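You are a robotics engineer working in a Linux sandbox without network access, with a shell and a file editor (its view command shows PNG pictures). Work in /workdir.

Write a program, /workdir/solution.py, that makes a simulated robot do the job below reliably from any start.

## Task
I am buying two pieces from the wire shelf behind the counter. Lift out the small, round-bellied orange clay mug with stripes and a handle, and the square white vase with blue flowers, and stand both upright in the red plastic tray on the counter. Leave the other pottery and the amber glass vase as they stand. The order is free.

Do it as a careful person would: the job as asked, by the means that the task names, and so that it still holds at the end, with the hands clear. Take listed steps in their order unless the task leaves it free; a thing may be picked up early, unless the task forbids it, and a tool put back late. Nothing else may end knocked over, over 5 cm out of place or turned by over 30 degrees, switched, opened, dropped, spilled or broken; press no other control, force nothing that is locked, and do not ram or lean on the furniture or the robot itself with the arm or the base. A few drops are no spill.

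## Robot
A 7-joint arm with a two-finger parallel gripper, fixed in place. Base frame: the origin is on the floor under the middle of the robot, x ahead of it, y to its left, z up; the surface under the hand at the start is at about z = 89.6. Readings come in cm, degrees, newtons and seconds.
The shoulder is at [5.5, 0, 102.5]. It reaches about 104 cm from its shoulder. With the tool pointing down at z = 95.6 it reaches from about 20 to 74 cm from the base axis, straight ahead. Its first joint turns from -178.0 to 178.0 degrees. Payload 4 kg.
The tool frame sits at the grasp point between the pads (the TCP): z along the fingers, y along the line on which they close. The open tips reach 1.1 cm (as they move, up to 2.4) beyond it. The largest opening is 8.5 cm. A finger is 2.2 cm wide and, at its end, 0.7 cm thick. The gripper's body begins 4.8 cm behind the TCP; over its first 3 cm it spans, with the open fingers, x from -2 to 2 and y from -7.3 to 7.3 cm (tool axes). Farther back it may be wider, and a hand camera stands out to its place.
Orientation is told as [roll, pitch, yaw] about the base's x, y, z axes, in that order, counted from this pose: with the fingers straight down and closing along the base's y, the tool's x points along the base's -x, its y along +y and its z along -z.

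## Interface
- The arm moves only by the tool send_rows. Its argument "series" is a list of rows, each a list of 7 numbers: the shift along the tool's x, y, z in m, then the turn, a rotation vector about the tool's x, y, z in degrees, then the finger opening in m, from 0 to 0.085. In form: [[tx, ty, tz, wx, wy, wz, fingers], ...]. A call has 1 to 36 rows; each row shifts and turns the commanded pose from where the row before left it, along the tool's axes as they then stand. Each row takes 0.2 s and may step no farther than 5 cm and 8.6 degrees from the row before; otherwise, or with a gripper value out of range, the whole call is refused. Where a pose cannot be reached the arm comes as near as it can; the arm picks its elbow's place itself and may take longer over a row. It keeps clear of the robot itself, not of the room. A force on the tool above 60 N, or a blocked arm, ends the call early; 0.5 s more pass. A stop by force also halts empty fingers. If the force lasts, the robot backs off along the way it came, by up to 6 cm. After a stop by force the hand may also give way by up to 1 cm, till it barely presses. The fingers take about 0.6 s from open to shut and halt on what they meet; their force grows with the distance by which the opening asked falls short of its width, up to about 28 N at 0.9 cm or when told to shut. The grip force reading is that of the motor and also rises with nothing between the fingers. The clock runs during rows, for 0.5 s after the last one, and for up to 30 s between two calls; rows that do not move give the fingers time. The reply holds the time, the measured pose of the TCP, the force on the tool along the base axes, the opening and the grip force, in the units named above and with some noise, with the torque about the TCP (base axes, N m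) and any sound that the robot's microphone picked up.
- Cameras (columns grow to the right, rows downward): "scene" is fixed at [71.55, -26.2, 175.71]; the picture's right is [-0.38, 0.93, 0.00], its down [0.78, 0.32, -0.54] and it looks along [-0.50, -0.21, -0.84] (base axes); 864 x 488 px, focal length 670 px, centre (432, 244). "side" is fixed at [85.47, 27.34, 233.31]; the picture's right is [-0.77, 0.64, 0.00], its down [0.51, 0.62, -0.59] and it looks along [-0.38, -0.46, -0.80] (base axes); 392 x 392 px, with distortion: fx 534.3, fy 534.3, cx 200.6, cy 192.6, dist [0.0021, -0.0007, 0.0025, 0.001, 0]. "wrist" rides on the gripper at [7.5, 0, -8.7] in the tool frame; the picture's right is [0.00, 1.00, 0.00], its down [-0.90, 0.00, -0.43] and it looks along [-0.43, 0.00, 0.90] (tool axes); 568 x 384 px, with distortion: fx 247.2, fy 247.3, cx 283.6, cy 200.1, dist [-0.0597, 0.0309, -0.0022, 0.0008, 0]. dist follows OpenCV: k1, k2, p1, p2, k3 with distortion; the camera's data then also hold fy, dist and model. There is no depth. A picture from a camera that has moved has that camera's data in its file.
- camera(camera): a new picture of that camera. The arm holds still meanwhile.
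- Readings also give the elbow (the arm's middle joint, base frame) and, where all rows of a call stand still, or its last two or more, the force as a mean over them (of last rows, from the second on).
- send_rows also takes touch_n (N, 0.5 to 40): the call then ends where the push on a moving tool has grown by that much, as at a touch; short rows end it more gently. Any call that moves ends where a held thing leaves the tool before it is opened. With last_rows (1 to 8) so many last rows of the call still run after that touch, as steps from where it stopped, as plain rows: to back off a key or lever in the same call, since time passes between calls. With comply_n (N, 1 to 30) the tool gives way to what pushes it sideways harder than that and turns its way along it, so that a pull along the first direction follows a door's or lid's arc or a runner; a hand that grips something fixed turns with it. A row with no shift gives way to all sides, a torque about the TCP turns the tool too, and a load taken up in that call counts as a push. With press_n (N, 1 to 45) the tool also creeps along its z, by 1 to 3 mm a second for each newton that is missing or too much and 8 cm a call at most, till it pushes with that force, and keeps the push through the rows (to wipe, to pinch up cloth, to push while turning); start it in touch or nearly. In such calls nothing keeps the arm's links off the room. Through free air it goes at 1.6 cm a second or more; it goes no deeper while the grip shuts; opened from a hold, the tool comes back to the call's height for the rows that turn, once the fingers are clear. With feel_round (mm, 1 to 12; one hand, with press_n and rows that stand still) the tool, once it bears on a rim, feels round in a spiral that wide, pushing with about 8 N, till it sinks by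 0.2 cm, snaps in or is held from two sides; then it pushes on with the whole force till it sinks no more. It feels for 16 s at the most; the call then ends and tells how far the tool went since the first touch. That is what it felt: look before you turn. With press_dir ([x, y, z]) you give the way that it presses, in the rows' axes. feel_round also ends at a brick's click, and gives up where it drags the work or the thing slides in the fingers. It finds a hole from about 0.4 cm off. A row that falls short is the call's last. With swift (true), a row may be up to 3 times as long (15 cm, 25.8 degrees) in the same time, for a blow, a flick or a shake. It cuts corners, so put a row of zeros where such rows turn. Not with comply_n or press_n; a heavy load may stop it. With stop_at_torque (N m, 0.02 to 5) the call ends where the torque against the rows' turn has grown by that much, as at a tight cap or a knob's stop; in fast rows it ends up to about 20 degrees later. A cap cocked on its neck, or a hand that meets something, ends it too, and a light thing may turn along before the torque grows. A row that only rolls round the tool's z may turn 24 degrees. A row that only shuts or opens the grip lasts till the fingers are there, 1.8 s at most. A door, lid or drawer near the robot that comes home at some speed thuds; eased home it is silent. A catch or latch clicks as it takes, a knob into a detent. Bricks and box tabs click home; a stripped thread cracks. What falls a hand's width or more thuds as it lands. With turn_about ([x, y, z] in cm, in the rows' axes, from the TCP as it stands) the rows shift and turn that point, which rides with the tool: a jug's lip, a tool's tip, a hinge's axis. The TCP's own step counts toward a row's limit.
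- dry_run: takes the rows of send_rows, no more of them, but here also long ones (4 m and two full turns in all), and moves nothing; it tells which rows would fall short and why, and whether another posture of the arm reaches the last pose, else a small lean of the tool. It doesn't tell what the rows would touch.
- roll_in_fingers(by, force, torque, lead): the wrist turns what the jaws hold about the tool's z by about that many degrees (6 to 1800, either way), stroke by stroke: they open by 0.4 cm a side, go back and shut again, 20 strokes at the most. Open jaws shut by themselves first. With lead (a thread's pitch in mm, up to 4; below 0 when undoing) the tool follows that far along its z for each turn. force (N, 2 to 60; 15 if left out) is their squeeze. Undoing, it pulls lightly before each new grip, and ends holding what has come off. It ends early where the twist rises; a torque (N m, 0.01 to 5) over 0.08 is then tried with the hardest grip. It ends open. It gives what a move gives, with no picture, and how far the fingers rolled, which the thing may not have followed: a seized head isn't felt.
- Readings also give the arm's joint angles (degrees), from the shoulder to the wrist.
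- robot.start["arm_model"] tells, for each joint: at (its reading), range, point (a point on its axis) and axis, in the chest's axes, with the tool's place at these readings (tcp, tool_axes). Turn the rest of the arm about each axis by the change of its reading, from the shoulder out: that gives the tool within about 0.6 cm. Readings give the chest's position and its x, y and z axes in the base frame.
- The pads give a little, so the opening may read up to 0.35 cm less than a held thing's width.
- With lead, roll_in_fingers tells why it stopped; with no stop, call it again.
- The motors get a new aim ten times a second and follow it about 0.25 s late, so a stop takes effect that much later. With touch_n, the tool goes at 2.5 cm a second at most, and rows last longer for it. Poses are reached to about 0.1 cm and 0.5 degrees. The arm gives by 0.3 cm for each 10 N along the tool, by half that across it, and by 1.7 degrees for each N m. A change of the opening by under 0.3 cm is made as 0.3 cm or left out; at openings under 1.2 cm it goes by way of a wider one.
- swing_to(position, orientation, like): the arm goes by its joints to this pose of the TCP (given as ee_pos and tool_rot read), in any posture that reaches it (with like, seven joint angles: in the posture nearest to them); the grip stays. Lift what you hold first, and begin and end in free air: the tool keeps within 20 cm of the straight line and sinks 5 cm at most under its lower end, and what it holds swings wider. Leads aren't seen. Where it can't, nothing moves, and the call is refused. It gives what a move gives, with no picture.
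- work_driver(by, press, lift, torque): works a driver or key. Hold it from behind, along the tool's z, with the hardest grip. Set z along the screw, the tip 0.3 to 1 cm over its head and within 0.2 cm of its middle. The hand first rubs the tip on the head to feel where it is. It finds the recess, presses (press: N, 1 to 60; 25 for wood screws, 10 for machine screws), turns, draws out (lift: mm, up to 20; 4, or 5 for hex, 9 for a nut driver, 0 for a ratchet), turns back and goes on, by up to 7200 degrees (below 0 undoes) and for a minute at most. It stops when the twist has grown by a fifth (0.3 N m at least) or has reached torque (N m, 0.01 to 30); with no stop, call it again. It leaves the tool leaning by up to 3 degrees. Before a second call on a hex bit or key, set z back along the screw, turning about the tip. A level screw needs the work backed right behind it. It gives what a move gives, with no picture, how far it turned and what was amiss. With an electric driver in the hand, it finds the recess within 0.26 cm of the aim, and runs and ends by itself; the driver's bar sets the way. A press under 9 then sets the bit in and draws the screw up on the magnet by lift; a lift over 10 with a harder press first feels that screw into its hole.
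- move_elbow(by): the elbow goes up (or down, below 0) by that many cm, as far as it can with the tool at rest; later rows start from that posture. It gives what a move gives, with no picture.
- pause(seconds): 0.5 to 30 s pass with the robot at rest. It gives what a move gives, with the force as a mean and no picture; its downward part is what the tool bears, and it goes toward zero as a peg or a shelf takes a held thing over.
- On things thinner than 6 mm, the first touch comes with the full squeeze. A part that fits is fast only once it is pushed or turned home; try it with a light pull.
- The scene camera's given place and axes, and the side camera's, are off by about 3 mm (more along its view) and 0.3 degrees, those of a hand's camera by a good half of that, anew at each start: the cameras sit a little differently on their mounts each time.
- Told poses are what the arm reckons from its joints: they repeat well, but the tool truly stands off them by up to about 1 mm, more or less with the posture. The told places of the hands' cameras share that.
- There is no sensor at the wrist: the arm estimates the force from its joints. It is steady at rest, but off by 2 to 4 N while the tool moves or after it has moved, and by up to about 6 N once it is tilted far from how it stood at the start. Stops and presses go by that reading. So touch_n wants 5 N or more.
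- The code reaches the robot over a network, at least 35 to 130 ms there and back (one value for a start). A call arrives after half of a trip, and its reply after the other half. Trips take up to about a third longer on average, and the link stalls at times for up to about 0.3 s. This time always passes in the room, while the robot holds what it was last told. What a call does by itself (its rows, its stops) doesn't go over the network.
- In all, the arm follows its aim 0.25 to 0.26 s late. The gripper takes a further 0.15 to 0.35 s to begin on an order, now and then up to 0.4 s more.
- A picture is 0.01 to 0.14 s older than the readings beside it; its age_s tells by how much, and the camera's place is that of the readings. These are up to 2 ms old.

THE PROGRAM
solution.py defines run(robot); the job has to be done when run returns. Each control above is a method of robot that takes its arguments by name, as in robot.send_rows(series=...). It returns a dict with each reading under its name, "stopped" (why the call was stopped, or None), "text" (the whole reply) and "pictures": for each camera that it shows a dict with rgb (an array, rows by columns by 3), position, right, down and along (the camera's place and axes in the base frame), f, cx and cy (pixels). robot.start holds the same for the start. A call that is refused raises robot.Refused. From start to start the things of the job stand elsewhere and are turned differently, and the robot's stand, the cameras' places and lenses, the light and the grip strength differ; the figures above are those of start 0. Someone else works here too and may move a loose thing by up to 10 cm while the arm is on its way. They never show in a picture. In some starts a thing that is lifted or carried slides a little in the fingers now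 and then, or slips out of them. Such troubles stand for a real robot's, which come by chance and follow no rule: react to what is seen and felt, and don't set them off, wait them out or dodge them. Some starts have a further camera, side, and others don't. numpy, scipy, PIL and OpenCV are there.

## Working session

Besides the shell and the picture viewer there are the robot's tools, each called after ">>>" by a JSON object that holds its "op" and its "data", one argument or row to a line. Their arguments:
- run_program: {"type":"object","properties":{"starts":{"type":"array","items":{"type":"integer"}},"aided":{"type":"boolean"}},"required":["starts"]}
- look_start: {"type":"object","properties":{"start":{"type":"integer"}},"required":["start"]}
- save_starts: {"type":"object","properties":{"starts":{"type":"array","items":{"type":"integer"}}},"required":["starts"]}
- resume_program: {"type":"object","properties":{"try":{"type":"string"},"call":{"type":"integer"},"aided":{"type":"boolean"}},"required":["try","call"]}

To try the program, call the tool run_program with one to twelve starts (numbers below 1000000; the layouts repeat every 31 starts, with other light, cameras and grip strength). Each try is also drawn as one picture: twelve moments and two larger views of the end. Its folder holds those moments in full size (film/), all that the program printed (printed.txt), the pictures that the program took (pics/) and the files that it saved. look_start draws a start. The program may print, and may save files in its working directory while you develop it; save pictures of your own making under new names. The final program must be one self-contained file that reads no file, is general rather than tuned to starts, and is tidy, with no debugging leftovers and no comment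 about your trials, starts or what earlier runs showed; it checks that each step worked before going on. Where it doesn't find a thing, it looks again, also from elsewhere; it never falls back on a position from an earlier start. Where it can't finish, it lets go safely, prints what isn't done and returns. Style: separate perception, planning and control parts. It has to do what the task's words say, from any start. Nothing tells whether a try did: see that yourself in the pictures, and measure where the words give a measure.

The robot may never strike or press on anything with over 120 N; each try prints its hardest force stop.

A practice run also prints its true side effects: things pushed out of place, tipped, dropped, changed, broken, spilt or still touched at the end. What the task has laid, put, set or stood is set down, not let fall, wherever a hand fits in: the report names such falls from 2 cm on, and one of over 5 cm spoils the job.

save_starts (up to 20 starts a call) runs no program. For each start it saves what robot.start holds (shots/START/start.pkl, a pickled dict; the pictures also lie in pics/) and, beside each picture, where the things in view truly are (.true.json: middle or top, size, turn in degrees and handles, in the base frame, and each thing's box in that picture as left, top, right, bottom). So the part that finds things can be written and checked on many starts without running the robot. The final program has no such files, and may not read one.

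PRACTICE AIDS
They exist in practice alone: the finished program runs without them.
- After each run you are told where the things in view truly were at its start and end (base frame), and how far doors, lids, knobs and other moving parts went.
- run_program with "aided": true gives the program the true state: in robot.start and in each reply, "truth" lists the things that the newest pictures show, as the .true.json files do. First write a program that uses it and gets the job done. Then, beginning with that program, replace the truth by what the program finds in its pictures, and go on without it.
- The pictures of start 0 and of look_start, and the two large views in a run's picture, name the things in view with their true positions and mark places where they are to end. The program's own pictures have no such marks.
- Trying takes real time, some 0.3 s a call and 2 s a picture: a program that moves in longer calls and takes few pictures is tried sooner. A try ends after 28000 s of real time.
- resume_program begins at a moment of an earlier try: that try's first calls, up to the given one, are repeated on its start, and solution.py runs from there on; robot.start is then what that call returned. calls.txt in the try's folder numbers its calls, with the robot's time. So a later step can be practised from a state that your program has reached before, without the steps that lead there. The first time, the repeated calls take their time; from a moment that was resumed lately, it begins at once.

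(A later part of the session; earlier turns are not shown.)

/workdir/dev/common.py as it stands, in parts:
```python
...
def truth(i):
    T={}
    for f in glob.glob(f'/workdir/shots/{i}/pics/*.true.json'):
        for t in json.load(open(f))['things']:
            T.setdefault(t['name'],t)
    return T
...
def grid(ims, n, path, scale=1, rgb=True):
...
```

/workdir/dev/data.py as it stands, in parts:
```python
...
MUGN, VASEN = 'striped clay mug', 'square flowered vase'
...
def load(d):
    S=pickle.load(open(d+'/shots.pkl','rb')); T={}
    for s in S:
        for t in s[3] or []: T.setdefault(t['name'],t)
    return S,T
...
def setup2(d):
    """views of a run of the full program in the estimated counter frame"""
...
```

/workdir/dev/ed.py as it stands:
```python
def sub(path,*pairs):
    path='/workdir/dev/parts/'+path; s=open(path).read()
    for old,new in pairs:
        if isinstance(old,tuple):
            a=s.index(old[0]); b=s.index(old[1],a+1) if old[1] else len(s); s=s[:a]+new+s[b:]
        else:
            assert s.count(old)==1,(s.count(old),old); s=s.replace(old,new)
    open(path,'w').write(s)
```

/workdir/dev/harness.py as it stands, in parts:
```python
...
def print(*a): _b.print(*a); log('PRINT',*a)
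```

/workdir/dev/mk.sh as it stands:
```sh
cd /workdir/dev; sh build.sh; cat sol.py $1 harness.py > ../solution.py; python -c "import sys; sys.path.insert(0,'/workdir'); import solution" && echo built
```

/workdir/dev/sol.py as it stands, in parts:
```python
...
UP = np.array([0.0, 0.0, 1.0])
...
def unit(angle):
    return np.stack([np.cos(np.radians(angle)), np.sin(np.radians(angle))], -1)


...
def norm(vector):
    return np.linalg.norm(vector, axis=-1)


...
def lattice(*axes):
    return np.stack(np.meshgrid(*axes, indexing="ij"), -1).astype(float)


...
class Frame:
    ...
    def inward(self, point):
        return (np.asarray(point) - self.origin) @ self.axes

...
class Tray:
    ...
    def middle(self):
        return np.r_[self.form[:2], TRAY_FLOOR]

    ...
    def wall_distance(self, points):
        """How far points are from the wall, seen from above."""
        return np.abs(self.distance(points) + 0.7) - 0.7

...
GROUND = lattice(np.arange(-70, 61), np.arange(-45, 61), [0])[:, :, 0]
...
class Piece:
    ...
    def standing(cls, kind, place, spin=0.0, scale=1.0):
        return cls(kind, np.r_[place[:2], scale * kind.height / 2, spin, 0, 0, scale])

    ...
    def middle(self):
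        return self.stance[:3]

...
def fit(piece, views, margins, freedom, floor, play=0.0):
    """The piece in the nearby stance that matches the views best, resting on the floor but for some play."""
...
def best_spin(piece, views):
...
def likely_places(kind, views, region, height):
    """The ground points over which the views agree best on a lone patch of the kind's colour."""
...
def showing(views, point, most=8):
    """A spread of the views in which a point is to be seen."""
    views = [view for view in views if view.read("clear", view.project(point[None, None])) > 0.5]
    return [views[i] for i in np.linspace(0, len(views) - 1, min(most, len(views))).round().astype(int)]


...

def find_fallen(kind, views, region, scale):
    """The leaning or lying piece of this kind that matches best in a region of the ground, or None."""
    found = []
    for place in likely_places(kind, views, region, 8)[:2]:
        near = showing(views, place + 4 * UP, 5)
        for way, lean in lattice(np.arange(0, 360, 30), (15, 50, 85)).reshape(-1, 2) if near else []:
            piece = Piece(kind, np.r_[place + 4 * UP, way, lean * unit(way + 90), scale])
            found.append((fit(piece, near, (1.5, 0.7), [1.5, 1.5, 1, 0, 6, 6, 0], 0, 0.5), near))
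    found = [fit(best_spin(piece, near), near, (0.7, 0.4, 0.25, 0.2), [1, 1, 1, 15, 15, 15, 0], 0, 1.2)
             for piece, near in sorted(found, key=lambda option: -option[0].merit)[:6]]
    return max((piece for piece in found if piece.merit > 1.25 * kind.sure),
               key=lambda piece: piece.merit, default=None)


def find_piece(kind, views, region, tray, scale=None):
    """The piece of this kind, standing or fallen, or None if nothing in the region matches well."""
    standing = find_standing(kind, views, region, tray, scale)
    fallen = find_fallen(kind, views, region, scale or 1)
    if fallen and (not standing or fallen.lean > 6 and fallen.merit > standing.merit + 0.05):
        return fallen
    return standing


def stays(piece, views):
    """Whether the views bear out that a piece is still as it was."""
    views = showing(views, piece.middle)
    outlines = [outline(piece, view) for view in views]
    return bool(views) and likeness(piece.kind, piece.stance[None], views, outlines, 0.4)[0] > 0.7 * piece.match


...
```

>>> {"op": "run_program", "data": {
  "starts": [39,40,62,63,64,66,67,68],
  "aided": true
}}

```text
start 39: the program ran to its end; ended at 505 s after 246 calls; force stops 0; side effects: none; picture: runs/022_start39/film.png
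truly, at the start (base frame, cm): striped clay mug middle [34.4, 42.0, 93.4], turned 54.0 degrees; red tray top [30.9, 8.4, 89.6], turned 57.0 degrees; square flowered vase middle [44.3, 64.3, 97.6], turned -25.0 degrees; plastic serving tray middle [30.9, 8.4, 91.0], turned 57.0 degrees; amber glass vase middle [7.1, 49.1, 98.0], turned -41.0 degrees; sugar bowl lid middle [48.4, 50.0, 99.0], turned -41.0 degrees; sugar bowl middle [48.4, 50.0, 93.6], turned -41.0 degrees
truly, at the end (base frame, cm): striped clay mug middle [24.6, 0.7, 93.8], turned 140.0 degrees; red tray top [30.9, 8.4, 89.6], turned 57.0 degrees; square flowered vase middle [34.9, 14.3, 97.9], turned -35.0 degrees; plastic serving tray middle [30.9, 8.4, 91.0], turned 57.0 degrees; amber glass vase middle [7.1, 49.1, 98.0], turned -41.0 degrees; sugar bowl lid middle [48.4, 50.0, 99.0], turned -41.0 degrees; sugar bowl middle [48.4, 50.0, 93.6], turned -41.0 degrees
The striped mug: it slipped out of the fingers. Looking again.
The flowered vase: it slipped out of the fingers. Looking again.
The flowered vase: it slipped out of the fingers. Looking again.
The striped mug stands in the tray.
The flowered vase stands in the tray.

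start 40: the program ran to its end; ended at 472 s after 262 calls; force stops 0; side effects: none; picture: runs/022_start40/film.png
truly, at the start (base frame, cm): striped clay mug middle [24.4, 61.9, 95.0], turned -49.0 degrees; red tray top [37.2, 15.1, 91.2], turned 124.0 degrees; square flowered vase middle [53.8, 66.6, 99.2], turned -38.0 degrees; plastic serving tray middle [37.2, 15.1, 92.4], turned 124.0 degrees
truly, at the end (base frame, cm): striped clay mug middle [33.6, 19.6, 95.4], turned -107.0 degrees; red tray top [37.2, 15.1, 91.2], turned 124.0 degrees; square flowered vase middle [42.5, 10.0, 99.6], turned -3.0 degrees; plastic serving tray middle [37.2, 15.1, 92.4], turned 124.0 degrees; amber glass vase middle [11.0, 52.6, 99.7], turned -40.0 degrees; sugar bowl lid middle [52.3, 54.1, 100.6], turned -40.0 degrees; sugar bowl middle [52.3, 54.1, 95.2], turned -40.0 degrees
The striped mug: it slipped out of the fingers. Looking again.
The flowered vase: it slipped out of the fingers. Looking again.
The striped mug stands in the tray.
The flowered vase stands in the tray.

start 62: the program ran to its end; ended at 438 s after 234 calls; force stops 0; side effects: square vase was dropped, not set down; square flowered vase was let fall 7 cm into its place; picture: runs/022_start62/film.png
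truly, at the start (base frame, cm): striped clay mug middle [51.0, -58.7, 93.8], turned -8.0 degrees; red tray top [23.4, -42.0, 90.0], turned 178.0 degrees; square flowered vase middle [29.3, -80.8, 97.8], turned -167.0 degrees; plastic serving tray middle [23.4, -42.0, 91.4], turned 178.0 degrees; amber glass vase middle [49.4, -46.0, 98.2], turned 177.0 degrees
truly, at the end (base frame, cm): striped clay mug middle [17.6, -42.8, 94.2], turned 70.0 degrees; red tray top [23.5, -41.7, 90.0], turned 179.0 degrees; square flowered vase middle [32.1, -40.9, 98.2], turned 175.0 degrees; plastic serving tray middle [23.5, -41.7, 91.4], turned 179.0 degrees; sugar bowl lid middle [17.3, -71.9, 98.9], turned 177.0 degrees
truly, parts that move: shopping basket left handle turns from 90 (shut) to -12 (open) degrees: 90 at the start, 90 to 90 on the way, 90 at the end
The striped mug: it slipped out of the fingers. Looking again.
The flowered vase: it slipped out of the fingers. Looking again.
The striped mug stands in the tray.
The flowered vase stands in the tray.

start 63: the program ran to its end; ended at 782 s after 392 calls; force stops 0; side effects: square vase tipped; square vase was dropped, not set down; square flowered vase was let fall 6 cm into its place; picture: runs/022_start63/film.png
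truly, at the start (base frame, cm): striped clay mug middle [21.8, 56.5, 94.4], turned 127.0 degrees; red tray top [21.0, 17.7, 90.6], turned 162.0 degrees; square flowered vase middle [45.3, 67.0, 98.6], turned -24.0 degrees; amber glass vase middle [8.5, 50.8, 99.0], turned -40.0 degrees; plastic serving tray middle [21.0, 17.7, 91.9], turned 162.0 degrees; sugar bowl lid middle [49.7, 52.8, 99.6], turned -40.0 degrees; sugar bowl middle [49.7, 52.8, 94.4], turned -40.0 degrees; small apple canister lid middle [24.1, 56.4, 74.0], turned -40.0 degrees
truly, at the end (base frame, cm): striped clay mug middle [14.4, 21.0, 94.8], turned 174.0 degrees; red tray top [21.0, 17.8, 90.6], turned 162.0 degrees; square flowered vase middle [39.8, 44.0, 93.3], turned -42.0 degrees; plastic serving tray middle [21.0, 17.8, 91.9], turned 162.0 degrees; amber glass vase middle [8.5, 50.8, 99.0], turned -40.0 degrees; sugar bowl lid middle [49.8, 52.8, 99.6], turned -40.0 degrees; sugar bowl middle [49.8, 52.9, 94.4], turned -40.0 degrees
The striped mug: it is no longer where it was. Looking again.
The striped mug: it slipped out of the fingers. Looking again.
The flowered vase: it slipped out of the fingers. Looking again.
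The flowered vase: it is no longer where it was. Looking again.
The flowered vase: it slipped out of the fingers. Looking again.
The flowered vase: it slipped out of the fingers. Looking again.
The flowered vase: it is no longer where it was. Looking again.
The flowered vase: there is no room to take it. Looking again.
The striped mug stands in the tray.
Not done: the flowered vase is not seen standing in the tray.

start 64: the program ran to its end; ended at 571 s after 285 calls; force stops 0; side effects: none; picture: runs/022_start64/film.png
truly, at the start (base frame, cm): striped clay mug middle [29.2, 45.7, 95.1], turned -131.0 degrees; red tray top [40.0, 9.7, 91.3], turned 71.0 degrees; square flowered vase middle [56.4, 58.0, 99.3], turned -30.0 degrees; plastic serving tray middle [40.0, 9.7, 92.6], turned 71.0 degrees; sugar bowl lid middle [52.7, 47.2, 100.4], turned -41.0 degrees; sugar bowl middle [52.7, 47.2, 95.2], turned -41.0 degrees; amber glass vase middle [11.5, 46.2, 99.8], turned -41.0 degrees
truly, at the end (base frame, cm): striped clay mug middle [34.6, 0.8, 95.5], turned -91.0 degrees; red tray top [39.6, 7.4, 91.3], turned 68.0 degrees; square flowered vase middle [42.6, 13.4, 99.7], turned -7.0 degrees; amber glass vase middle [11.5, 46.2, 99.8], turned -41.0 degrees; plastic serving tray middle [39.6, 7.4, 92.6], turned 68.0 degrees; sugar bowl lid middle [52.7, 47.2, 100.4], turned -41.0 degrees; sugar bowl middle [52.7, 47.2, 95.2], turned -41.0 degrees
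The striped mug: it slipped out of the fingers. Looking again.
The flowered vase: it slipped out of the fingers. Looking again.
The flowered vase: the fingers touched something. Looking again.
The striped mug stands in the tray.
The flowered vase stands in the tray.

start 66: the program ran to its end; ended at 428 s after 224 calls; force stops 0; side effects: none; picture: runs/022_start66/film.png
truly, at the start (base frame, cm): striped clay mug middle [34.4, 46.8, 94.1], turned 49.0 degrees; red tray top [40.0, 13.2, 90.3], turned 131.0 degrees; square flowered vase middle [52.7, 62.5, 98.2], turned -32.0 degrees; plastic serving tray middle [40.0, 13.2, 91.6], turned 131.0 degrees
truly, at the end (base frame, cm): striped clay mug middle [33.6, 16.8, 94.5], turned 14.0 degrees; red tray top [39.6, 12.9, 90.3], turned 133.0 degrees; square flowered vase middle [47.8, 8.5, 98.6], turned -5.0 degrees; plastic serving tray middle [39.6, 12.9, 91.6], turned 133.0 degrees; amber glass vase middle [14.0, 51.7, 98.7], turned -48.0 degrees; sugar bowl lid middle [55.0, 47.7, 99.7], turned -48.0 degrees; sugar bowl middle [55.0, 47.7, 94.3], turned -48.0 degrees
The striped mug: it slipped out of the fingers. Looking again.
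The flowered vase: it slipped out of the fingers. Looking again.
The striped mug stands in the tray.
The flowered vase stands in the tray.

start 67: the program ran to its end; ended at 432 s after 223 calls; force stops 0; side effects: square vase was dropped, not set down; square flowered vase was let fall 7 cm into its place; picture: runs/022_start67/film.png
truly, at the start (base frame, cm): striped clay mug middle [31.6, 46.5, 94.8], turned 50.0 degrees; red tray top [36.4, 4.8, 91.0], turned 119.0 degrees; square flowered vase middle [62.2, 50.5, 98.9], turned 25.0 degrees; amber glass vase middle [15.3, 46.0, 99.4], turned -49.0 degrees; plastic serving tray middle [36.4, 4.8, 92.3], turned 119.0 degrees; sugar bowl lid middle [56.3, 41.1, 100.5], turned -49.0 degrees; sugar bowl middle [56.3, 41.1, 95.0], turned -49.0 degrees; tureen lid middle [43.0, 66.5, 107.6], turned -4.0 degrees
truly, at the end (base frame, cm): striped clay mug middle [33.3, 11.7, 95.2], turned 76.0 degrees; red tray top [36.0, 4.6, 91.0], turned 118.0 degrees; square flowered vase middle [38.5, -2.3, 99.3], turned -56.0 degrees; plastic serving tray middle [36.0, 4.6, 92.3], turned 118.0 degrees; amber glass vase middle [15.3, 46.0, 99.4], turned -49.0 degrees; sugar bowl lid middle [56.3, 41.1, 100.5], turned -49.0 degrees; sugar bowl middle [56.3, 41.1, 95.0], turned -49.0 degrees
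The striped mug: it slipped out of the fingers. Looking again.
The flowered vase: it slipped out of the fingers. Looking again.
The striped mug stands in the tray.
The flowered vase stands in the tray.

start 68: the program ran to its end; ended at 753 s after 401 calls; force stops 0; side effects: clay mug tipped; picture: runs/022_start68/film.png
truly, at the start (base frame, cm): striped clay mug middle [30.9, 48.2, 93.4], turned 143.0 degrees; red tray top [23.4, 14.7, 89.5], turned -72.0 degrees; square flowered vase middle [50.8, 60.0, 97.6], turned -33.0 degrees; amber glass vase middle [11.9, 49.8, 98.0], turned -49.0 degrees; plastic serving tray middle [23.4, 14.7, 90.8], turned -72.0 degrees; sugar bowl lid middle [52.9, 45.2, 98.4], turned -49.0 degrees; sugar bowl middle [52.9, 45.2, 93.3], turned -49.0 degrees; tureen lid middle [39.5, 70.6, 106.5], turned -3.0 degrees
truly, at the end (base frame, cm): striped clay mug middle [33.6, 31.4, 93.3], turned 108.0 degrees; red tray top [21.1, 13.6, 89.5], turned -76.0 degrees; square flowered vase middle [17.6, 20.4, 97.9], turned -17.0 degrees; plastic serving tray middle [21.1, 13.6, 90.8], turned -76.0 degrees; amber glass vase middle [11.9, 49.8, 98.0], turned -49.0 degrees; sugar bowl lid middle [52.9, 45.2, 98.4], turned -49.0 degrees; sugar bowl middle [52.9, 45.2, 93.3], turned -49.0 degrees; stacked dinner plate middle [61.8, 26.3, 148.3], turned -49.0 degrees; stacked dinner plate middle [61.8, 26.3, 149.0], turned -49.0 degrees
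The striped mug: it slipped out of the fingers. Looking again.
The striped mug: it is no longer where it was. Looking again.
The striped mug: the fingers did not get hold of it. Looking again.
The striped mug: it is no longer where it was. Looking again.
The striped mug: it is no longer where it was. Looking again.
The striped mug: it is no longer where it was. Looking again.
The striped mug: the fingers did not get hold of it. Looking again.
The striped mug: it is no longer where it was. Looking again.
The flowered vase: it slipped out of the fingers. Looking again.
Not done: the striped mug is not seen standing in the tray.
The flowered vase stands in the tray.
```

```bash
cd /workdir && python dev/ev.py 022 | sed -n '/start62/,$p' | cut -c1-220
```

```text
022_start62 v.28 m.53 v1.20 
   grip [-48.23,8.3,7.79,190.0,65.0] 0.64 .54 .52 .42 <it slipped out of t> None m.52L97 None m.52L98 
   grip [-23.18,-12.43,4.32,90.23,25.0] 1.49 ROUTE0.42 .59 .59 .53 m.56 
   grip [-28.41,31.08,16.43,130.0,45.0] 1.15 .74 .75 .66 <it slipped out of t> None v1.11L81 None v1.22L80 
   grip [-29.63,-18.23,6.23,92.82,15.0] 0.88 .64 .62 .60 v.95
022_start63 v.34 m.61 v1.24 
   grip [-23.02,8.55,7.55,95.0,5.0] 2.70 .06 <it is no longer whe> m.63 
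   grip [-15.66,9.94,7.61,135.0,15.0] 2.70 .64 .61 .48 <it slipped out of t> REFUSED95 None m.64L96 None m.62L96 
   grip [-4.52,-29.71,4.69,112.95,0.0] 0.68 .60 .60 .57 REFUSED144 m.36 m.64L32 m.34 m.67L31 
   grip [-6.47,-22.66,8.24,71.01,-5.0] 2.70 .62 .59 .51 REFUSED203 m.61 
   grip [-11.77,31.24,16.71,145.0,45.0] 0.83 .73 .70 .66 <it slipped out of t> None v1.15L88 None v1.19L87 
   grip [-0.8,17.54,4.24,73.83,15.0] 0.04 .49 .36 .14 <it is no longer whe> None v1.27L88 None v1.27L87 
   grip [-0.73,17.27,4.11,83.7,30.0] -0.35 .48 .38 .25 <it slipped out of t> None v1.26L87 None v1.28L86 
   grip [-3.36,17.47,4.29,81.14,20.0] 0.47 .46 .35 .28 <it slipped out of t> None v1.23L86 None v1.23L87 
   grip [-1.76,18.39,4.31,77.69,15.0] -0.62 .37 <it is no longer whe> None v1.25L87 None v1.26L86 
   grip [-1.74,18.41,4.31,77.46,15.0] -1.07 <there is no room to> None v1.24L86 None v1.27L86 <the flowered vase i>
022_start64 v.36 m.54 v1.21 
   grip [-12.35,7.78,7.67,105.0,10.0] 2.70 .57 .56 .46 <it slipped out of t> m.47 
   grip [11.41,3.23,7.64,105.0,5.0] 2.70 .49 .52 .38 m.62 
   grip [0.2,33.46,16.87,90.0,45.0] 1.45 .77 .78 .68 <it slipped out of t> None v1.13L89 None v1.15L87 m.61 
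   grip [29.9,-19.04,4.71,138.24,30.0] -0.74 .71 .70 STOP195 <the fingers touched> None v1.20L86 None v1.14L86 
   grip [29.88,-19.04,4.79,-41.75,-30.0] -0.73 .58 .50 .48 REFUSED260 v1.01 m.63
022_start66 v.30 m.52 v1.29 
   grip [-14.89,6.89,7.62,105.0,10.0] 2.70 .62 .61 .53 <it slipped out of t> None m.46L47 None m.47L47 
   grip [0.03,4.62,6.92,90.29,5.0] 2.70 .38 .42 .35 m.62 
   grip [-13.9,31.3,16.55,140.0,45.0] 0.85 .73 .69 .62 <it slipped out of t> None v1.23L87 None v1.23L87 
   grip [24.6,15.84,4.26,61.13,20.0] 1.80 .53 .40 .26 v.97
022_start67 REFUSED21 v.39 m.62 v1.21 
   grip [-17.61,7.67,7.62,80.0,-10.0] 2.70 .69 .68 .61 <it slipped out of t> m.36 m.57L11 m.38 m.58L11 
   grip [-12.01,2.12,7.17,94.02,0.0] 2.70 .66 .69 .60 m.53 
   grip [-0.86,33.42,16.48,85.0,45.0] 0.10 .74 .79 .68 <it slipped out of t> None v1.16L83 None v1.21L84 
   grip [20.06,-26.41,5.4,78.68,5.0] 0.48 .59 .55 .52 v1.10
022_start68 v.26 m.60 v1.27 
   grip [-18.6,9.17,7.74,165.0,20.0] 2.70 .66 .64 .52 <it slipped out of t> None m.42L63 None m.44L64 
   grip [-12.99,-7.62,7.76,172.93,-5.0] 2.70 .14 <it is no longer whe> None m.43L66 m.31 m.44L66 
   grip [-13.08,-7.6,7.66,-7.66,5.0] 2.70 .37 .32 .28 <the fingers did not> m.33 m.43L67 m.34 m.44L66 
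   grip [-12.75,-7.27,7.96,169.86,15.0] 2.70 .17 <it is no longer whe> m.35 m.45L66 m.35 m.44L67 
   grip [-13.04,-7.25,7.36,-4.67,25.0] 2.52 ROUTE0.42 .18 <it is no longer whe> ROUTE0.45 m.34 m.44L68 m.36 
   grip [-9.33,-7.57,8.09,50.0,-10.0] 2.70 .12 <it is no longer whe> None m.41L69 m.31 m.43L65 
   grip [-12.79,-7.24,8.01,-4.59,-15.0] 2.70 .48 .38 .24 <the fingers did not> None m.43L67 m.30 m.43L67 
   grip [-12.92,-6.96,7.57,153.07,-5.0] 2.70 .12 <it is no longer whe> m.35 m.44L66 m.34 m.43L68 
   grip [-14.46,31.41,16.9,150.0,45.0] 1.08 .74 .72 .65 <it slipped out of t> REFUSED326 None v1.21L84 None v1.28L84 None m.44L106 None m.41L46 
   grip [-5.22,-29.1,5.69,74.58,-15.0] 0.17 .53 .49 .41 v1.04 <the striped mug is >
```

```bash
cd /workdir && for s in 62 67 68; do echo == $s; n=$(grep -n choose_grip runs/022_start$s/log.txt | tail -1 | cut -d: -f1); tail -n +$n runs/022_start$s/log.txt | grep -v " pic \|travel/" | sed 's/q \[[^]]*\]//; s/<genexpr>\/_call//; s/mug\[[^]]*\] y[-0-9]* t[0-9]*//' | cut -c1-210 | sed -n 6,30p; done
```

```text
== 62
205 grasp/move/ t 387.7 [-29.5,-18.0,6.4,92.7,15.1] F [1.3,1.2,1.6] w 5.99 0.1     vase[-29.8,-9.8,4.3] y2 t81
  > sighted_shift [0.07,-0.17,-0.05] 0.60 (0.0s)
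207 grasp/grip/set_fingers/_call t 389.7 [-29.5,-18.0,6.4,92.8,15.2] F [1.0,1.2,1.4] w 3.48 34.7     vase[-29.8,-9.8,4.3] y2 t81
208 grasp/grip/set_fingers/_call t 390.6 [-29.5,-18.0,6.4,92.9,15.2] F [1.1,1.1,1.3] w 3.48 22.1     vase[-29.8,-9.8,4.3] y2 t81
209 transfer/move/ t 397.8 [-30.3,-3.8,21.2,92.9,3.0] F [-0.3,1.1,-1.4] w 3.48 21.8     vase[-30.1,-4.9,12.3] y1 t7
  > follow_tray tray [-20.8,-6.5,1.2,16.5,9.6,3.2] (0.0s)
  > carry_route path7->[-29.2,-6.7,19.2,89.7,3.0] 3.22 (1.5s)
212 carry/move/ t 400.4 [-30.3,-3.8,20.9,92.9,3.2] F [-0.1,0.5,-1.9] w 3.48 21.8     vase[-30.0,-4.8,11.9] y1 t7
  > slide [0.0,-0.01,0.05] 0.99
214 carry/move/ t 401.7 [-29.2,-6.8,19.2,89.7,2.9] F [1.3,-0.2,-2.3] w 3.48 21.3     vase[-29.1,-7.7,10.2] y-1 t6
  > slide [0.05,-0.1,2.66] 0.89
  > follow_tray tray [-20.8,-6.5,1.2,16.5,9.6,3.2] (0.1s)
  > slide [0.07,-0.1,2.71] 0.89
219 lower/move/ t 404.6 [-29.2,-6.8,17.8,89.7,2.8] F [0.6,0.2,-0.8] w 3.48 21.8  stopped in row 9: the force on the tool changed by as much as was aske   vase[-29.1,-7.6,8.8] y-1 t5
220 attempt/transfer/set_fingers/_call t 406.0 [-29.2,-6.7,17.8,89.6,2.8] F [0.1,-0.1,0.9] w 5.99 0.0     vase[-29.0,-8.3,8.6] y-1 t0
221 draw_back/move/ t 408.2 [-29.2,-7.1,23.8,89.7,2.9] F [0.1,-0.4,0.8] w 5.99 0.1     vase[-29.0,-8.3,8.6] y-1 t0
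  > follow_tray tray [-20.8,-6.5,1.2,16.5,9.6,3.2] (0.1s)
  > find_standing vase [-29.22,-8.42,8.67,-3.11,0.0,0.0,0.98] m0.95 (0.3s)
  > find_piece vase [-29.22,-8.42,8.67,-3.11,0.0,0.0,0.98] m0.95 (5.1s)
PRINT The striped mug stands in the tray.
PRINT The flowered vase stands in the tray.
== 67
192 grasp/move/ t 375.0 [20.3,-26.4,5.3,79.0,5.1] F [1.2,-0.7,1.0] w 6.05 0.1     vase[22.5,-18.5,3.8] y-16 t82
  > sighted_shift [0.03,0.0,0.0] 0.52 (0.0s)
194 grasp/grip/set_fingers/_call t 376.6 [20.3,-26.4,5.4,78.8,5.0] F [0.4,-1.3,0.8] w 3.51 23.5     vase[22.5,-18.5,3.8] y-15 t82
195 grasp/grip/set_fingers/_call t 378.1 [20.3,-26.4,5.4,78.8,5.0] F [1.0,-0.9,0.9] w 3.48 17.3     vase[22.5,-18.5,3.8] y-15 t82
196 transfer/move/ t 385.6 [24.4,-12.6,21.6,78.7,-6.8] F [-0.2,1.4,-2.2] w 3.48 16.6     vase[24.3,-13.7,13.0] y-16 t8
  > follow_tray tray [16.8,-15.1,167.6,15.0,8.7,3.2] (0.0s)
  > carry_route path8->[23.4,-16.6,19.2,87.2,-6.8] 2.70 (1.3s)
199 carry/move/ t 388.1 [24.4,-12.6,21.7,78.7,-7.2] F [0.2,0.4,-2.5] w 3.48 16.8     vase[24.3,-13.8,13.0] y-16 t8
  > slide [-0.02,0.0,0.48] 0.99
201 carry/move/ t 389.3 [23.4,-16.6,19.2,87.2,-6.5] F [0.1,0.0,-1.8] w 3.48 17.0     vase[23.5,-17.3,10.5] y-7 t5
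  > slide [-0.05,0.01,4.22] 0.89
  > follow_tray tray [16.8,-15.1,167.6,15.0,8.7,3.2] (0.1s)
  > slide [-0.03,0.0,3.86] 0.89
206 lower/move/ t 393.3 [23.4,-16.6,17.3,87.2,-6.6] F [-0.1,-0.8,-0.9] w 3.48 17.1  stopped in row 15: the force on the tool changed by as much as was ask   vase[23.4,-17.3,8.6] y-7 t5
207 attempt/transfer/set_fingers/_call t 394.8 [23.4,-16.6,17.3,87.2,-6.6] F [0.1,-0.7,1.7] w 6.05 0.0     vase[23.7,-18.0,8.3] y-6 t0
208 draw_back/move/ t 397.1 [23.4,-15.9,23.3,87.2,-6.6] F [0.2,-0.7,-0.5] w 6.05 0.0     vase[23.7,-18.0,8.3] y-6 t0
  > follow_tray tray [16.8,-15.1,167.6,15.0,8.7,3.2] (0.1s)
  > find_standing vase [23.23,-17.92,8.7,86.59,0.0,0.0,0.99] m1.10 (0.4s)
  > find_piece vase [23.23,-17.92,8.7,86.59,0.0,0.0,0.99] m1.10 (8.5s)
  > route path30->[0.0,-11.0,30.0,90.0,20.0] 1.75 (1.0s)
PRINT The striped mug stands in the tray.
PRINT The flowered vase stands in the tray.
== 68
368 grasp/move/ t 696.2 [-5.2,-29.1,5.7,74.3,-15.0] F [-1.2,-0.1,2.5] w 6.05 0.1     vase[-2.3,-21.6,4.2] y69 t83
  > sighted_shift [0.11,0.22,-0.04] 0.41 (0.0s)
370 grasp/grip/set_fingers/_call t 698.4 [-5.2,-29.1,5.7,74.2,-15.0] F [-1.3,-0.2,2.7] w 3.53 23.4     vase[-2.4,-21.5,4.2] y69 t83
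371 grasp/grip/set_fingers/_call t 699.3 [-5.2,-29.1,5.7,74.2,-15.0] F [-1.4,-0.3,2.7] w 3.53 22.5     vase[-2.4,-21.5,4.2] y69 t83
372 transfer/move/ t 706.9 [-0.2,-15.3,22.2,74.2,-26.7] F [-1.3,-2.1,-2.0] w 3.53 22.3     vase[-0.4,-17.0,13.6] y69 t10
  > follow_tray tray [-0.1,-20.9,150.7,14.4,8.4,3.0] (0.0s)
  > carry_route path16->[-5.6,-17.8,20.7,34.3,-26.7] 1.28 (1.4s)
375 carry/move/ t 709.3 [-0.2,-15.3,22.2,74.2,-26.7] F [-1.3,-2.2,-2.1] w 3.53 22.9     vase[-0.4,-17.0,13.6] y69 t10
  > slide [0.0,-0.02,0.16] 0.99
377 carry/move/ t 711.0 [-2.9,-19.1,20.2,57.1,-26.9] F [0.5,0.1,-2.3] w 3.53 22.7     vase[-3.5,-20.3,11.5] y51 t7
  > slide [-0.02,0.15,4.33] 0.81
379 carry/move/ t 712.6 [-5.6,-17.7,21.0,34.5,-26.7] F [-1.3,-3.5,-3.4] w 3.53 23.0     vase[-6.5,-18.6,12.3] y29 t7
  > slide [-0.02,0.1,4.09] 0.61
  > follow_tray tray [-0.1,-20.9,150.7,14.4,8.4,3.0] (0.1s)
  > slide [-0.08,0.19,4.55] 0.61
384 lower/move/ t 714.6 [-5.6,-17.8,19.3,34.5,-26.7] F [0.2,-1.0,-3.7] w 3.53 22.7  stopped in row 5: the force on the tool changed by as much as was aske   vase[-6.6,-18.7,10.8] y29 t7
385 lower/move/ t 715.5 [-5.5,-17.8,19.6,34.5,-26.7] F [-0.1,1.7,-3.5] w 3.53 23.6     vase[-6.5,-18.7,11.0] y29 t7
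  > slide [0.01,0.03,4.18] 0.65
387 lower/move/ t 719.2 [-5.6,-17.8,17.9,34.4,-26.8] F [-1.4,2.1,-1.5] w 3.53 23.0  stopped in row 15: the force on the tool changed by as much as was ask   vase[-6.5,-18.7,9.3] y29 t7
388 attempt/transfer/set_fingers/_call t 720.5 [-5.6,-17.8,17.9,34.4,-26.8] F [-1.2,1.9,1.5] w 5.95 0.0     vase[-7.1,-19.4,9.0] y31 t0
389 draw_back/move/ t 722.8 [-3.4,-16.3,23.3,34.4,-26.7] F [-1.8,0.3,-0.1] w 5.95 0.0     vase[-7.1,-19.4,9.0] y31 t0
  > follow_tray tray [-0.1,-20.9,150.7,14.4,8.4,3.0] (0.1s)
  > find_standing vase [-7.29,-19.56,8.91,30.68,0.0,0.0,1.01] m1.04 (0.3s)
  > find_piece vase [-7.29,-19.56,8.91,30.68,0.0,0.0,1.01] m1.04 (5.4s)
PRINT Not done: the striped mug is not seen standing in the tray.
```

```bash
cd /workdir && grep -n "grasp/\|transfer/move\|find_piece" runs/022_start63/log.txt | sed 's/q \[[^]]*\]//; s/<genexpr>\/_call//; s/mug\[[^]]*\] y[-0-9]* t[0-9]*//' | cut -c1-230 | tail -22; grep "find_piece\|grasp/" runs/022_start68/log.txt | sed -n 5,9p | cut -c1-220;  python - <<'EOF'
import sys,pickle; sys.path.insert(0,'/workdir/dev')
from common import *
A=pickle.load(open('/workdir/runs/022_start68/shots.pkl','rb'));B=pickle.load(open('/workdir/runs/022_start63/shots.pkl','rb'))
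a=[s for s in A if 'look_at' in s[4]][:4]; b=[s for s in B if 'look_at' in s[4]][-4:]
c=[s for s in A if 'grasp' in s[4]][3:5]+[s for s in B if 'grasp' in s[4]][-4:-1:2]
grid([s[1]['rgb'] for s in a+b+c],4,'/workdir/dev/v/a.png',.7)
EOF
```

```text
336:253 grasp/move/ t 487.1 [-0.8,16.7,7.1,74.1,15.1] F [-0.1,1.5,0.6] w 5.96 0.0     vase[-2.6,10.1,3.0] y-16 t87
339:255 grasp/move/ t 489.1 [-0.6,17.2,4.5,73.7,15.1] F [-0.8,1.4,1.3] w 5.96 0.0     vase[-2.6,10.1,3.0] y-16 t87
359:  > find_piece vase [-2.96,10.01,3.25,164.1,-84.68,24.16,1.0] m1.27L88 (10.3s)
371:  > find_piece vase [-2.96,10.01,3.22,72.05,-83.62,24.45,1.0] m1.27L87 (7.0s)
384:286 grasp/move/ t 555.5 [-0.7,15.8,6.7,83.8,30.0] F [-1.4,1.6,0.2] w 5.96 0.0     vase[-2.6,10.1,3.0] y-16 t87
387:288 grasp/move/ t 557.6 [-0.4,17.3,4.1,83.8,30.0] F [-1.0,2.3,-0.1] w 5.96 0.1     vase[-2.6,10.1,3.0] y-16 t87
390:290 grasp/grip/set_fingers/_call t 559.1 [-0.5,17.3,4.1,83.7,30.0] F [-0.7,4.4,1.9] w 3.67 25.4     vase[-2.6,10.1,3.0] y-15 t87
391:291 grasp/grip/set_fingers/_call t 560.6 [-0.5,17.3,4.1,83.7,30.1] F [-0.6,3.8,3.2] w 3.67 16.4     vase[-2.6,10.1,3.0] y-15 t87
392:292 transfer/move/ t 563.7 [-1.6,13.5,14.0,83.7,30.2] F [0.2,2.0,0.6] w 4.2 1.7  stopped in row 14: the held thing left the tool; the commanded pose is   vase[-2.8,9.8,3.0] y1 t87
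409:  > find_piece vase [-3.2,9.8,3.18,92.17,-87.61,-1.91,1.0] m1.26L87 (10.6s)
420:  > find_piece vase [-3.13,9.71,3.26,178.7,-86.97,-1.73,1.0] m1.28L86 (6.2s)
433:320 grasp/move/ t 625.4 [-3.2,16.3,7.2,81.0,20.1] F [-0.9,1.7,-0.8] w 6.01 0.1     vase[-2.8,9.8,3.0] y1 t87
436:322 grasp/move/ t 627.5 [-3.2,17.5,4.3,81.3,19.9] F [-1.5,1.2,0.8] w 6.01 0.0     vase[-2.8,9.8,3.0] y1 t87
439:324 grasp/grip/set_fingers/_call t 629.1 [-3.2,17.5,4.3,81.4,19.9] F [-0.6,0.8,0.6] w 3.67 27.2     vase[-2.9,9.9,3.0] y1 t87
440:325 grasp/grip/set_fingers/_call t 630.1 [-3.2,17.5,4.3,81.4,19.9] F [-0.9,0.6,0.4] w 3.67 16.7     vase[-2.9,9.9,3.0] y1 t87
441:326 transfer/move/ t 634.2 [-3.1,10.7,16.6,81.5,20.1] F [-0.9,3.1,-0.3] w 3.49 0.1  stopped in row 19: the held thing left the tool; the commanded pose is   vase[-1.5,10.8,3.3] y-2 t87
457:  > find_piece vase [-2.03,10.51,3.22,88.49,-86.59,3.87,1.0] m1.23L86 (9.0s)
468:  > find_piece vase [-2.02,10.55,3.29,87.5,-87.26,3.52,1.0] m1.23L87 (10.5s)
496:  > find_piece vase [-2.06,10.59,3.18,88.99,-87.34,3.47,1.0] m1.25L87 (9.1s)
507:  > find_piece vase [-2.03,10.57,3.21,177.26,-86.67,3.85,1.0] m1.26L86 (6.3s)
526:  > find_piece vase [-2.03,10.52,3.22,89.29,-86.84,3.81,1.0] m1.24L86 (10.2s)
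537:  > find_piece vase [-2.0,10.5,3.24,86.79,-86.23,4.3,1.0] m1.27L86 (6.4s)
  > find_piece  mug [-9.45,-8.07,6.28,392.25,-7.93,-63.49,1.03] m0.42L63 (5.1s)
  > find_piece  mug [-9.45,-8.06,6.26,391.99,-7.99,-64.38,1.03] m0.44L64 (4.1s)
  > find_piece  mug [-9.52,-8.04,6.22,390.79,-8.85,-65.94,1.03] m0.43L66 (5.8s)
  > find_piece  mug [-9.5,-8.08,6.22,390.57,-8.85,-65.8,1.03] m0.44L66 (5.8s)
128 grasp/move/<genexpr>/_call t 239.8 [-13.1,-7.3,10.6,-7.5,5.1] F [0.2,0.0,3.1] w 8.52 0.1 q [61,14,-7,101,6,68,-126]   mug[-8.7,-8.4,7.6] y-149 t0 vase[-14.8,31.7,8.6] y15 t0
```

View /workdir/dev/v/a.png

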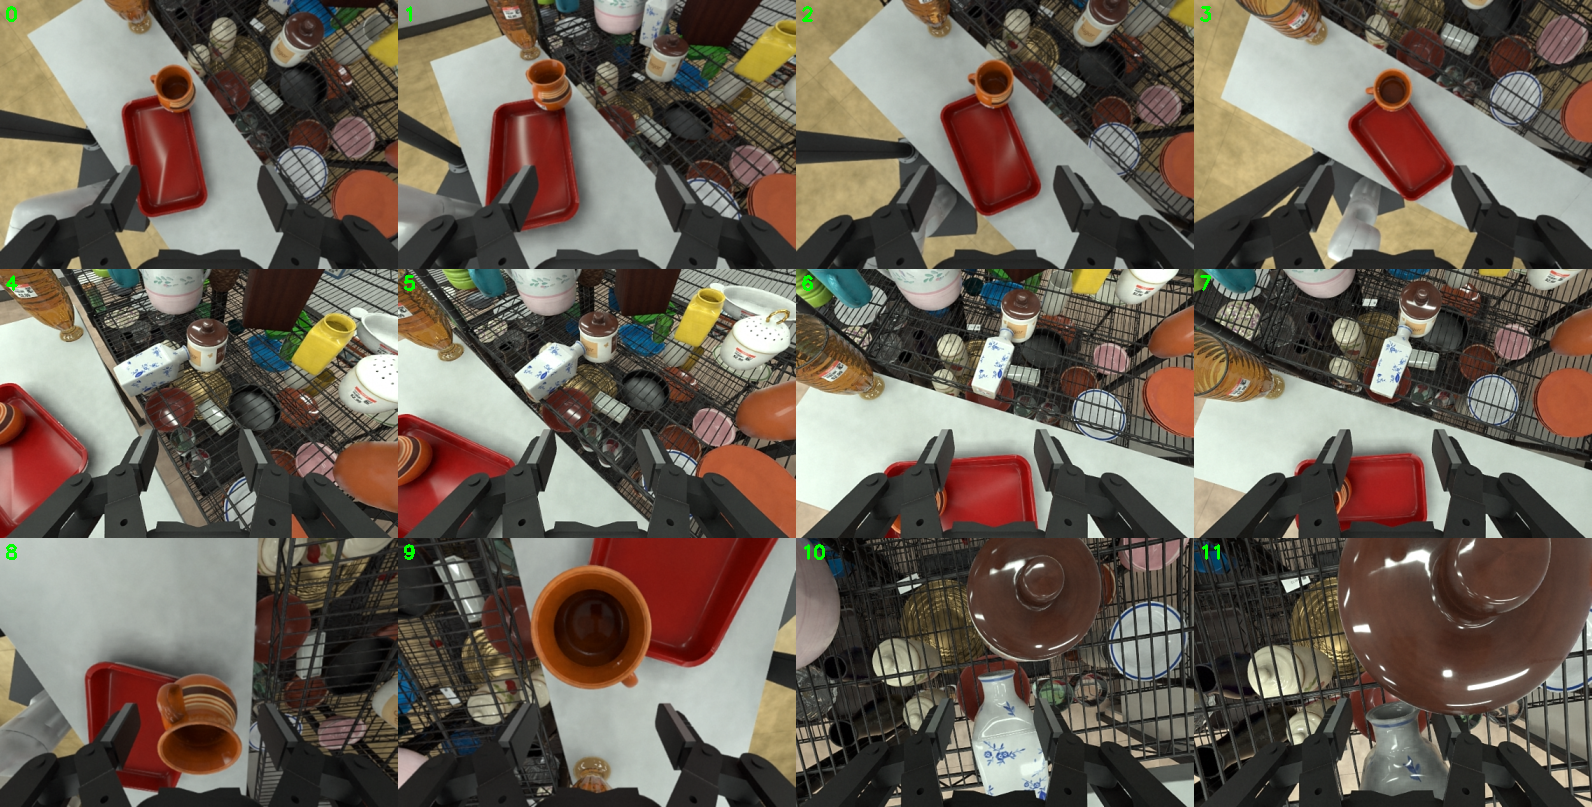

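```bash
cd /workdir/dev && cat > e3.py <<'EOF'
from ed import sub
sub('30_pieces.py',
(("def find_fallen(","    return max((piece for piece in found if piece.merit > 1.25"),
'''def find_fallen(kind, views, region, tray, scale):
    """The piece of this kind that matches best in a region, lying, leaning or on the tray's rim; or None."""
    found = []
    for place in likely_places(kind, views, region, 8)[:2]:
        near, perch = showing(views, place + 4 * UP, 5), (tray.wall_distance(place) < 4) * tray.height / 2.5
        for way, lean in lattice(np.arange(0, 360, 30), (15, 50, 85)).reshape(-1, 2) if near else []:
            piece = Piece(kind, np.r_[place + 4 * UP, way, lean * unit(way + 90), scale])
            found.append((fit(piece, near, (1.5, 0.7), [1.5, 1.5, 1, 0, 6, 6, 0], perch, perch + 0.5), near, perch))
    found = [fit(best_spin(piece, near), near, (0.7, 0.4, 0.25, 0.2), [1, 1, 1, 15, 15, 15, 0], perch, perch + 1.2)
             for piece, near, perch in sorted(found, key=lambda option: -option[0].merit)[:6]]
'''),
(("    fallen = find_fallen(kind, views, region, scale or 1)","\n\ndef stays"),
'''    fallen = find_fallen(kind, views, region, tray, scale or 1)
    if not (standing and fallen):
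        return standing or fallen
    differs = fallen.lean > 6 or fallen.middle[2] > standing.middle[2] + 2
    return fallen if differs and fallen.merit > standing.merit + 0.05 else standing
'''))
EOF
python e3.py && sh mk.sh && cat t_fl2.py && cat > t_perch.py <<'EOF'
from data import *
import sol
V,T,f,tray=setup2('/workdir/runs/022_start68')
L=[v for v in V if 'look_at' in v.tag]
for k in range(0,32,4):
    vs=L[k:k+4]; t=[v.truth[MUGN] for v in vs if MUGN in v.truth][0]; c=f.inward(t['centre'])
    p=sol.find_piece(sol.MUG,vs,sol.norm(sol.GROUND[...,:2]-c[:2])<18,tray,1.03)
    print(c.round(1),t['tilt'],p and (p.stance.round(1),round(p.merit,2)))
EOF
python t_perch.py
```

```text
built
from data import *
from sol import *
import pickle,time,sys
from multiprocessing import Pool
VASE.sure=0
D=pickle.load(open(sys.argv[1] if len(sys.argv)>1 else 'fallen.pkl','rb'))
D=[e for e in D if len(sys.argv)<3 or e['kind']==sys.argv[2]]
for e in D:
    for v in e['views']:
        for k in ('white','marks','flowered'): v.__dict__.pop(k,None)
def one(i):
    e=D[i]; k=MUG if e['kind']=='mug' else VASE; reg=norm((GROUND-e['expected'])[...,:2])<22; t=time.process_time()
    s=find_standing(k,e['views'],reg,e['tray']); p=find_fallen(k,e['views'],reg,e['size'][2]/k.height*1.015)
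    txt='%s %s tilt %2d  stand %.2f %.2f fallen %.2f %.2f lean %3.0f err %s  %.0fs'%(e['run'],e['kind'],e['tilt'],s.match,s.merit,p.match,p.merit,p.lean,(p.middle-e['centre']).round(1),time.process_time()-t)
    return txt,[overlay(p,v,1.2,84) for v in e['views'][::3]] if e['tilt']>15 else []
if __name__=='__main__':
    cv2.setNumThreads(1)
    with Pool(2) as P: R=P.map(one,range(len(D)))
    print(*[r[0] for r in R],sep='\n'); grid([i for r in R for i in r[1]],6,'v/a.png')
[-9.2 -8.4  7.5] 0 (array([-8.700e+00, -8.100e+00,  7.400e+00,  2.097e+02,  2.000e-01,
        1.700e+00,  1.000e+00]), 0.57)
[-9.2 -8.4  7.5] 0 (array([ -8.8,  -8.1,   7.3, 208.7,   0.8,   2.7,   1. ]), 0.56)
[-9.2 -8.4  7.5] 0 (array([ -8.7,  -8.1,   7.3, 209.2,   0.7,   2.8,   1. ]), 0.55)
[-9.2 -8.4  7.5] 0 (array([ -8.8,  -8.1,   7.2, 209.4,   0.3,   2.5,   1. ]), 0.58)
[-9.1 -8.2  7.5] 0 (array([-8.700e+00, -7.900e+00,  7.200e+00,  5.668e+02, -1.000e-01,
        2.600e+00,  1.000e+00]), 0.57)
[-9.1 -8.2  7.5] 0 (array([-8.600e+00, -8.000e+00,  7.200e+00,  5.662e+02, -1.000e-01,
        2.900e+00,  1.000e+00]), 0.57)
[-9.1 -8.2  7.5] 0 (array([-8.700e+00, -7.900e+00,  7.100e+00,  5.667e+02, -3.000e-01,
        1.900e+00,  1.000e+00]), 0.57)
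[-9.1 -8.2  7.5] 0 (array([ -8.6,  -7.9,   7.2, 566.4,  -0. ,   2.3,   1. ]), 0.57)
```

```bash
cd /workdir/dev && sed -i "s/find_fallen(k,e\['views'\],reg,/find_fallen(k,e['views'],reg,e['tray'],/; s/^VASE.sure=0/VASE.sure=MUG.sure=0/" t_fl2.py && (timeout 280 python t_fl2.py fallen.pkl; timeout 280 python t_fl2.py fallen2.pkl) 2>&1 | cut -c1-120 | sed 's/  */ /g'
```

```text
33 mug tilt 97 stand 0.25 0.25 fallen 0.48 0.48 lean 96 err [0.5 0.1 0.9] 4s
33 ase tilt 0 stand 0.17 0.22 fallen 0.28 0.39 lean 64 err [ 27.4 -39.8 -2. ] 8s
34 mug tilt 10 stand 0.46 0.46 fallen 0.57 0.57 lean 10 err [-0.7 0.4 0.1] 5s
34 ase tilt 82 stand 0.21 0.58 fallen 0.52 1.13 lean 84 err [ 0. 0. -0.] 8s
36 mug tilt 0 stand 0.52 0.52 fallen 0.55 0.55 lean 3 err [-0. -0.5 0.2] 5s
36 ase tilt 80 stand 0.29 0.76 fallen 0.59 1.28 lean 80 err [-0.1 0.1 0.1] 10s
37 mug tilt 11 stand 0.43 0.43 fallen 0.56 0.56 lean 9 err [ 0.7 0.9 -0.2] 5s
37 ase tilt 83 stand 0.25 0.67 fallen 0.49 1.11 lean 86 err [-0.5 0.1 -0.4] 8s
38 mug tilt 0 stand 0.51 0.51 fallen 0.51 0.51 lean 1 err [-0.7 0.1 0.4] 4s
38 ase tilt 0 stand 0.61 1.19 fallen 0.63 1.20 lean 1 err [-0. -0. 0.4] 5s
39 mug tilt 19 stand 0.40 0.40 fallen 0.56 0.56 lean 21 err [ 0.4 -0.4 -0.1] 4s
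39 ase tilt 82 stand 0.24 0.63 fallen 0.49 0.97 lean 82 err [-0.1 -0. 0.1] 8s
40 mug tilt 11 stand 0.38 0.38 fallen 0.48 0.48 lean 10 err [-0.6 -0.1 -0.1] 4s
40 ase tilt 87 stand 0.31 0.66 fallen 0.61 1.10 lean 87 err [ 0.3 0.1 -0.1] 5s
42 mug tilt 0 stand 0.56 0.56 fallen 0.62 0.62 lean 1 err [-0.9 0.2 0.3] 5s
42 ase tilt 0 stand 0.69 1.37 fallen 0.74 1.43 lean 1 err [-0.2 -0. 0.1] 9s
44 mug tilt 38 stand 0.30 0.30 fallen 0.65 0.65 lean 43 err [-0.5 0.4 0.8] 5s
44 ase tilt 87 stand 0.29 0.71 fallen 0.80 1.38 lean 86 err [0.1 0.1 0.2] 9s
14 ase tilt 87 stand 0.33 0.61 fallen 0.59 1.18 lean 91 err [0.2 0. 0.7] 9s
/013_start1 ase tilt 0 stand 0.58 1.12 fallen 0.61 1.16 lean 2 err [-0.2 -0.1 0.2] 5s
013_start14 ase tilt 87 stand 0.33 0.61 fallen 0.59 1.18 lean 91 err [0.2 0. 0.7] 10s
013_start19 ase tilt 0 stand 0.67 1.19 fallen 0.65 1.17 lean 2 err [ 0. -0.1 -0.1] 10s
/013_start2 ase tilt 0 stand 0.65 1.22 fallen 0.65 1.22 lean 2 err [-0. -0. 0.2] 10s
/014_start0 ase tilt 0 stand 0.58 1.09 fallen 0.58 1.09 lean 1 err [-0. 0.1 0.2] 7s
/014_start1 ase tilt 0 stand 0.56 1.12 fallen 0.60 1.16 lean 2 err [-0.1 -0.1 0.2] 7s
014_start14 ase tilt 0 stand 0.61 1.26 fallen 0.64 1.30 lean 2 err [0. 0.1 0.5] 8s
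014_start19 ase tilt 0 stand 0.71 1.31 fallen 0.68 1.28 lean 1 err [ 0.1 -0. -0.1] 11s
019_start33 ase tilt 0 stand 0.58 1.00 fallen 0.58 1.01 lean 2 err [ 0.1 -0.1 0.3] 10s
019_start33 ase tilt 0 stand 0.58 1.00 fallen 0.58 1.01 lean 2 err [ 0.1 -0.1 0.3] 10s
019_start34 ase tilt 82 stand 0.23 0.57 fallen 0.46 1.05 lean 80 err [ 0.4 0.2 -0.2] 8s
019_start34 ase tilt 82 stand 0.29 0.67 fallen 0.58 1.15 lean 86 err [ 0.5 0.1 -0.2] 8s
019_start34 ase tilt 0 stand 0.48 0.90 fallen 0.49 0.91 lean 4 err [ 0.1 0.1 -0.1] 10s
019_start34 ase tilt 0 stand 0.49 0.92 fallen 0.49 0.92 lean 3 err [ 0.1 0.1 -0.1] 9s
019_start36 ase tilt 87 stand 0.39 0.75 fallen 0.72 1.35 lean 87 err [-0. 0.2 0.1] 10s
019_start36 ase tilt 0 stand 0.59 1.23 fallen 0.61 1.25 lean 2 err [0.1 0.1 0.2] 9s
019_start39 ase tilt 87 stand 0.22 0.60 fallen 0.54 1.01 lean 89 err [-0.3 -0.2 0.2] 9s
019_start39 ase tilt 71 stand 0.40 0.66 fallen 0.60 1.27 lean 70 err [-0. 0.1 0.1] 9s
019_start39 ase tilt 0 stand 0.53 1.06 fallen 0.53 0.99 lean 2 err [-0.2 -0.1 0.1] 10s
019_start39 ase tilt 0 stand 0.52 1.10 fallen 0.47 0.99 lean 2 err [ 0.2 -0. -0.2] 9s
019_start40 ase tilt 87 stand 0.27 0.64 fallen 0.59 1.15 lean 88 err [ 0.1 0.1 -0.2] 10s
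019_start40 ase tilt 0 stand 0.58 0.99 fallen 0.59 1.02 lean 4 err [ 0.3 -0.1 -0.6] 10s
019_start40 ase tilt 0 stand 0.60 1.03 fallen 0.59 1.03 lean 2 err [ 0.1 -0. -0.5] 10s
019_start40 ase tilt 0 stand 0.60 1.22 fallen 0.61 1.21 lean 2 err [ 0.1 -0.1 -0.4] 9s
019_start44 ase tilt 87 stand 0.28 0.63 fallen 0.63 1.14 lean 91 err [-0.2 0.5 0. ] 9s
019_start44 ase tilt 0 stand 0.67 1.32 fallen 0.69 1.34 lean 2 err [-0.1 0.2 0.1] 9s
```

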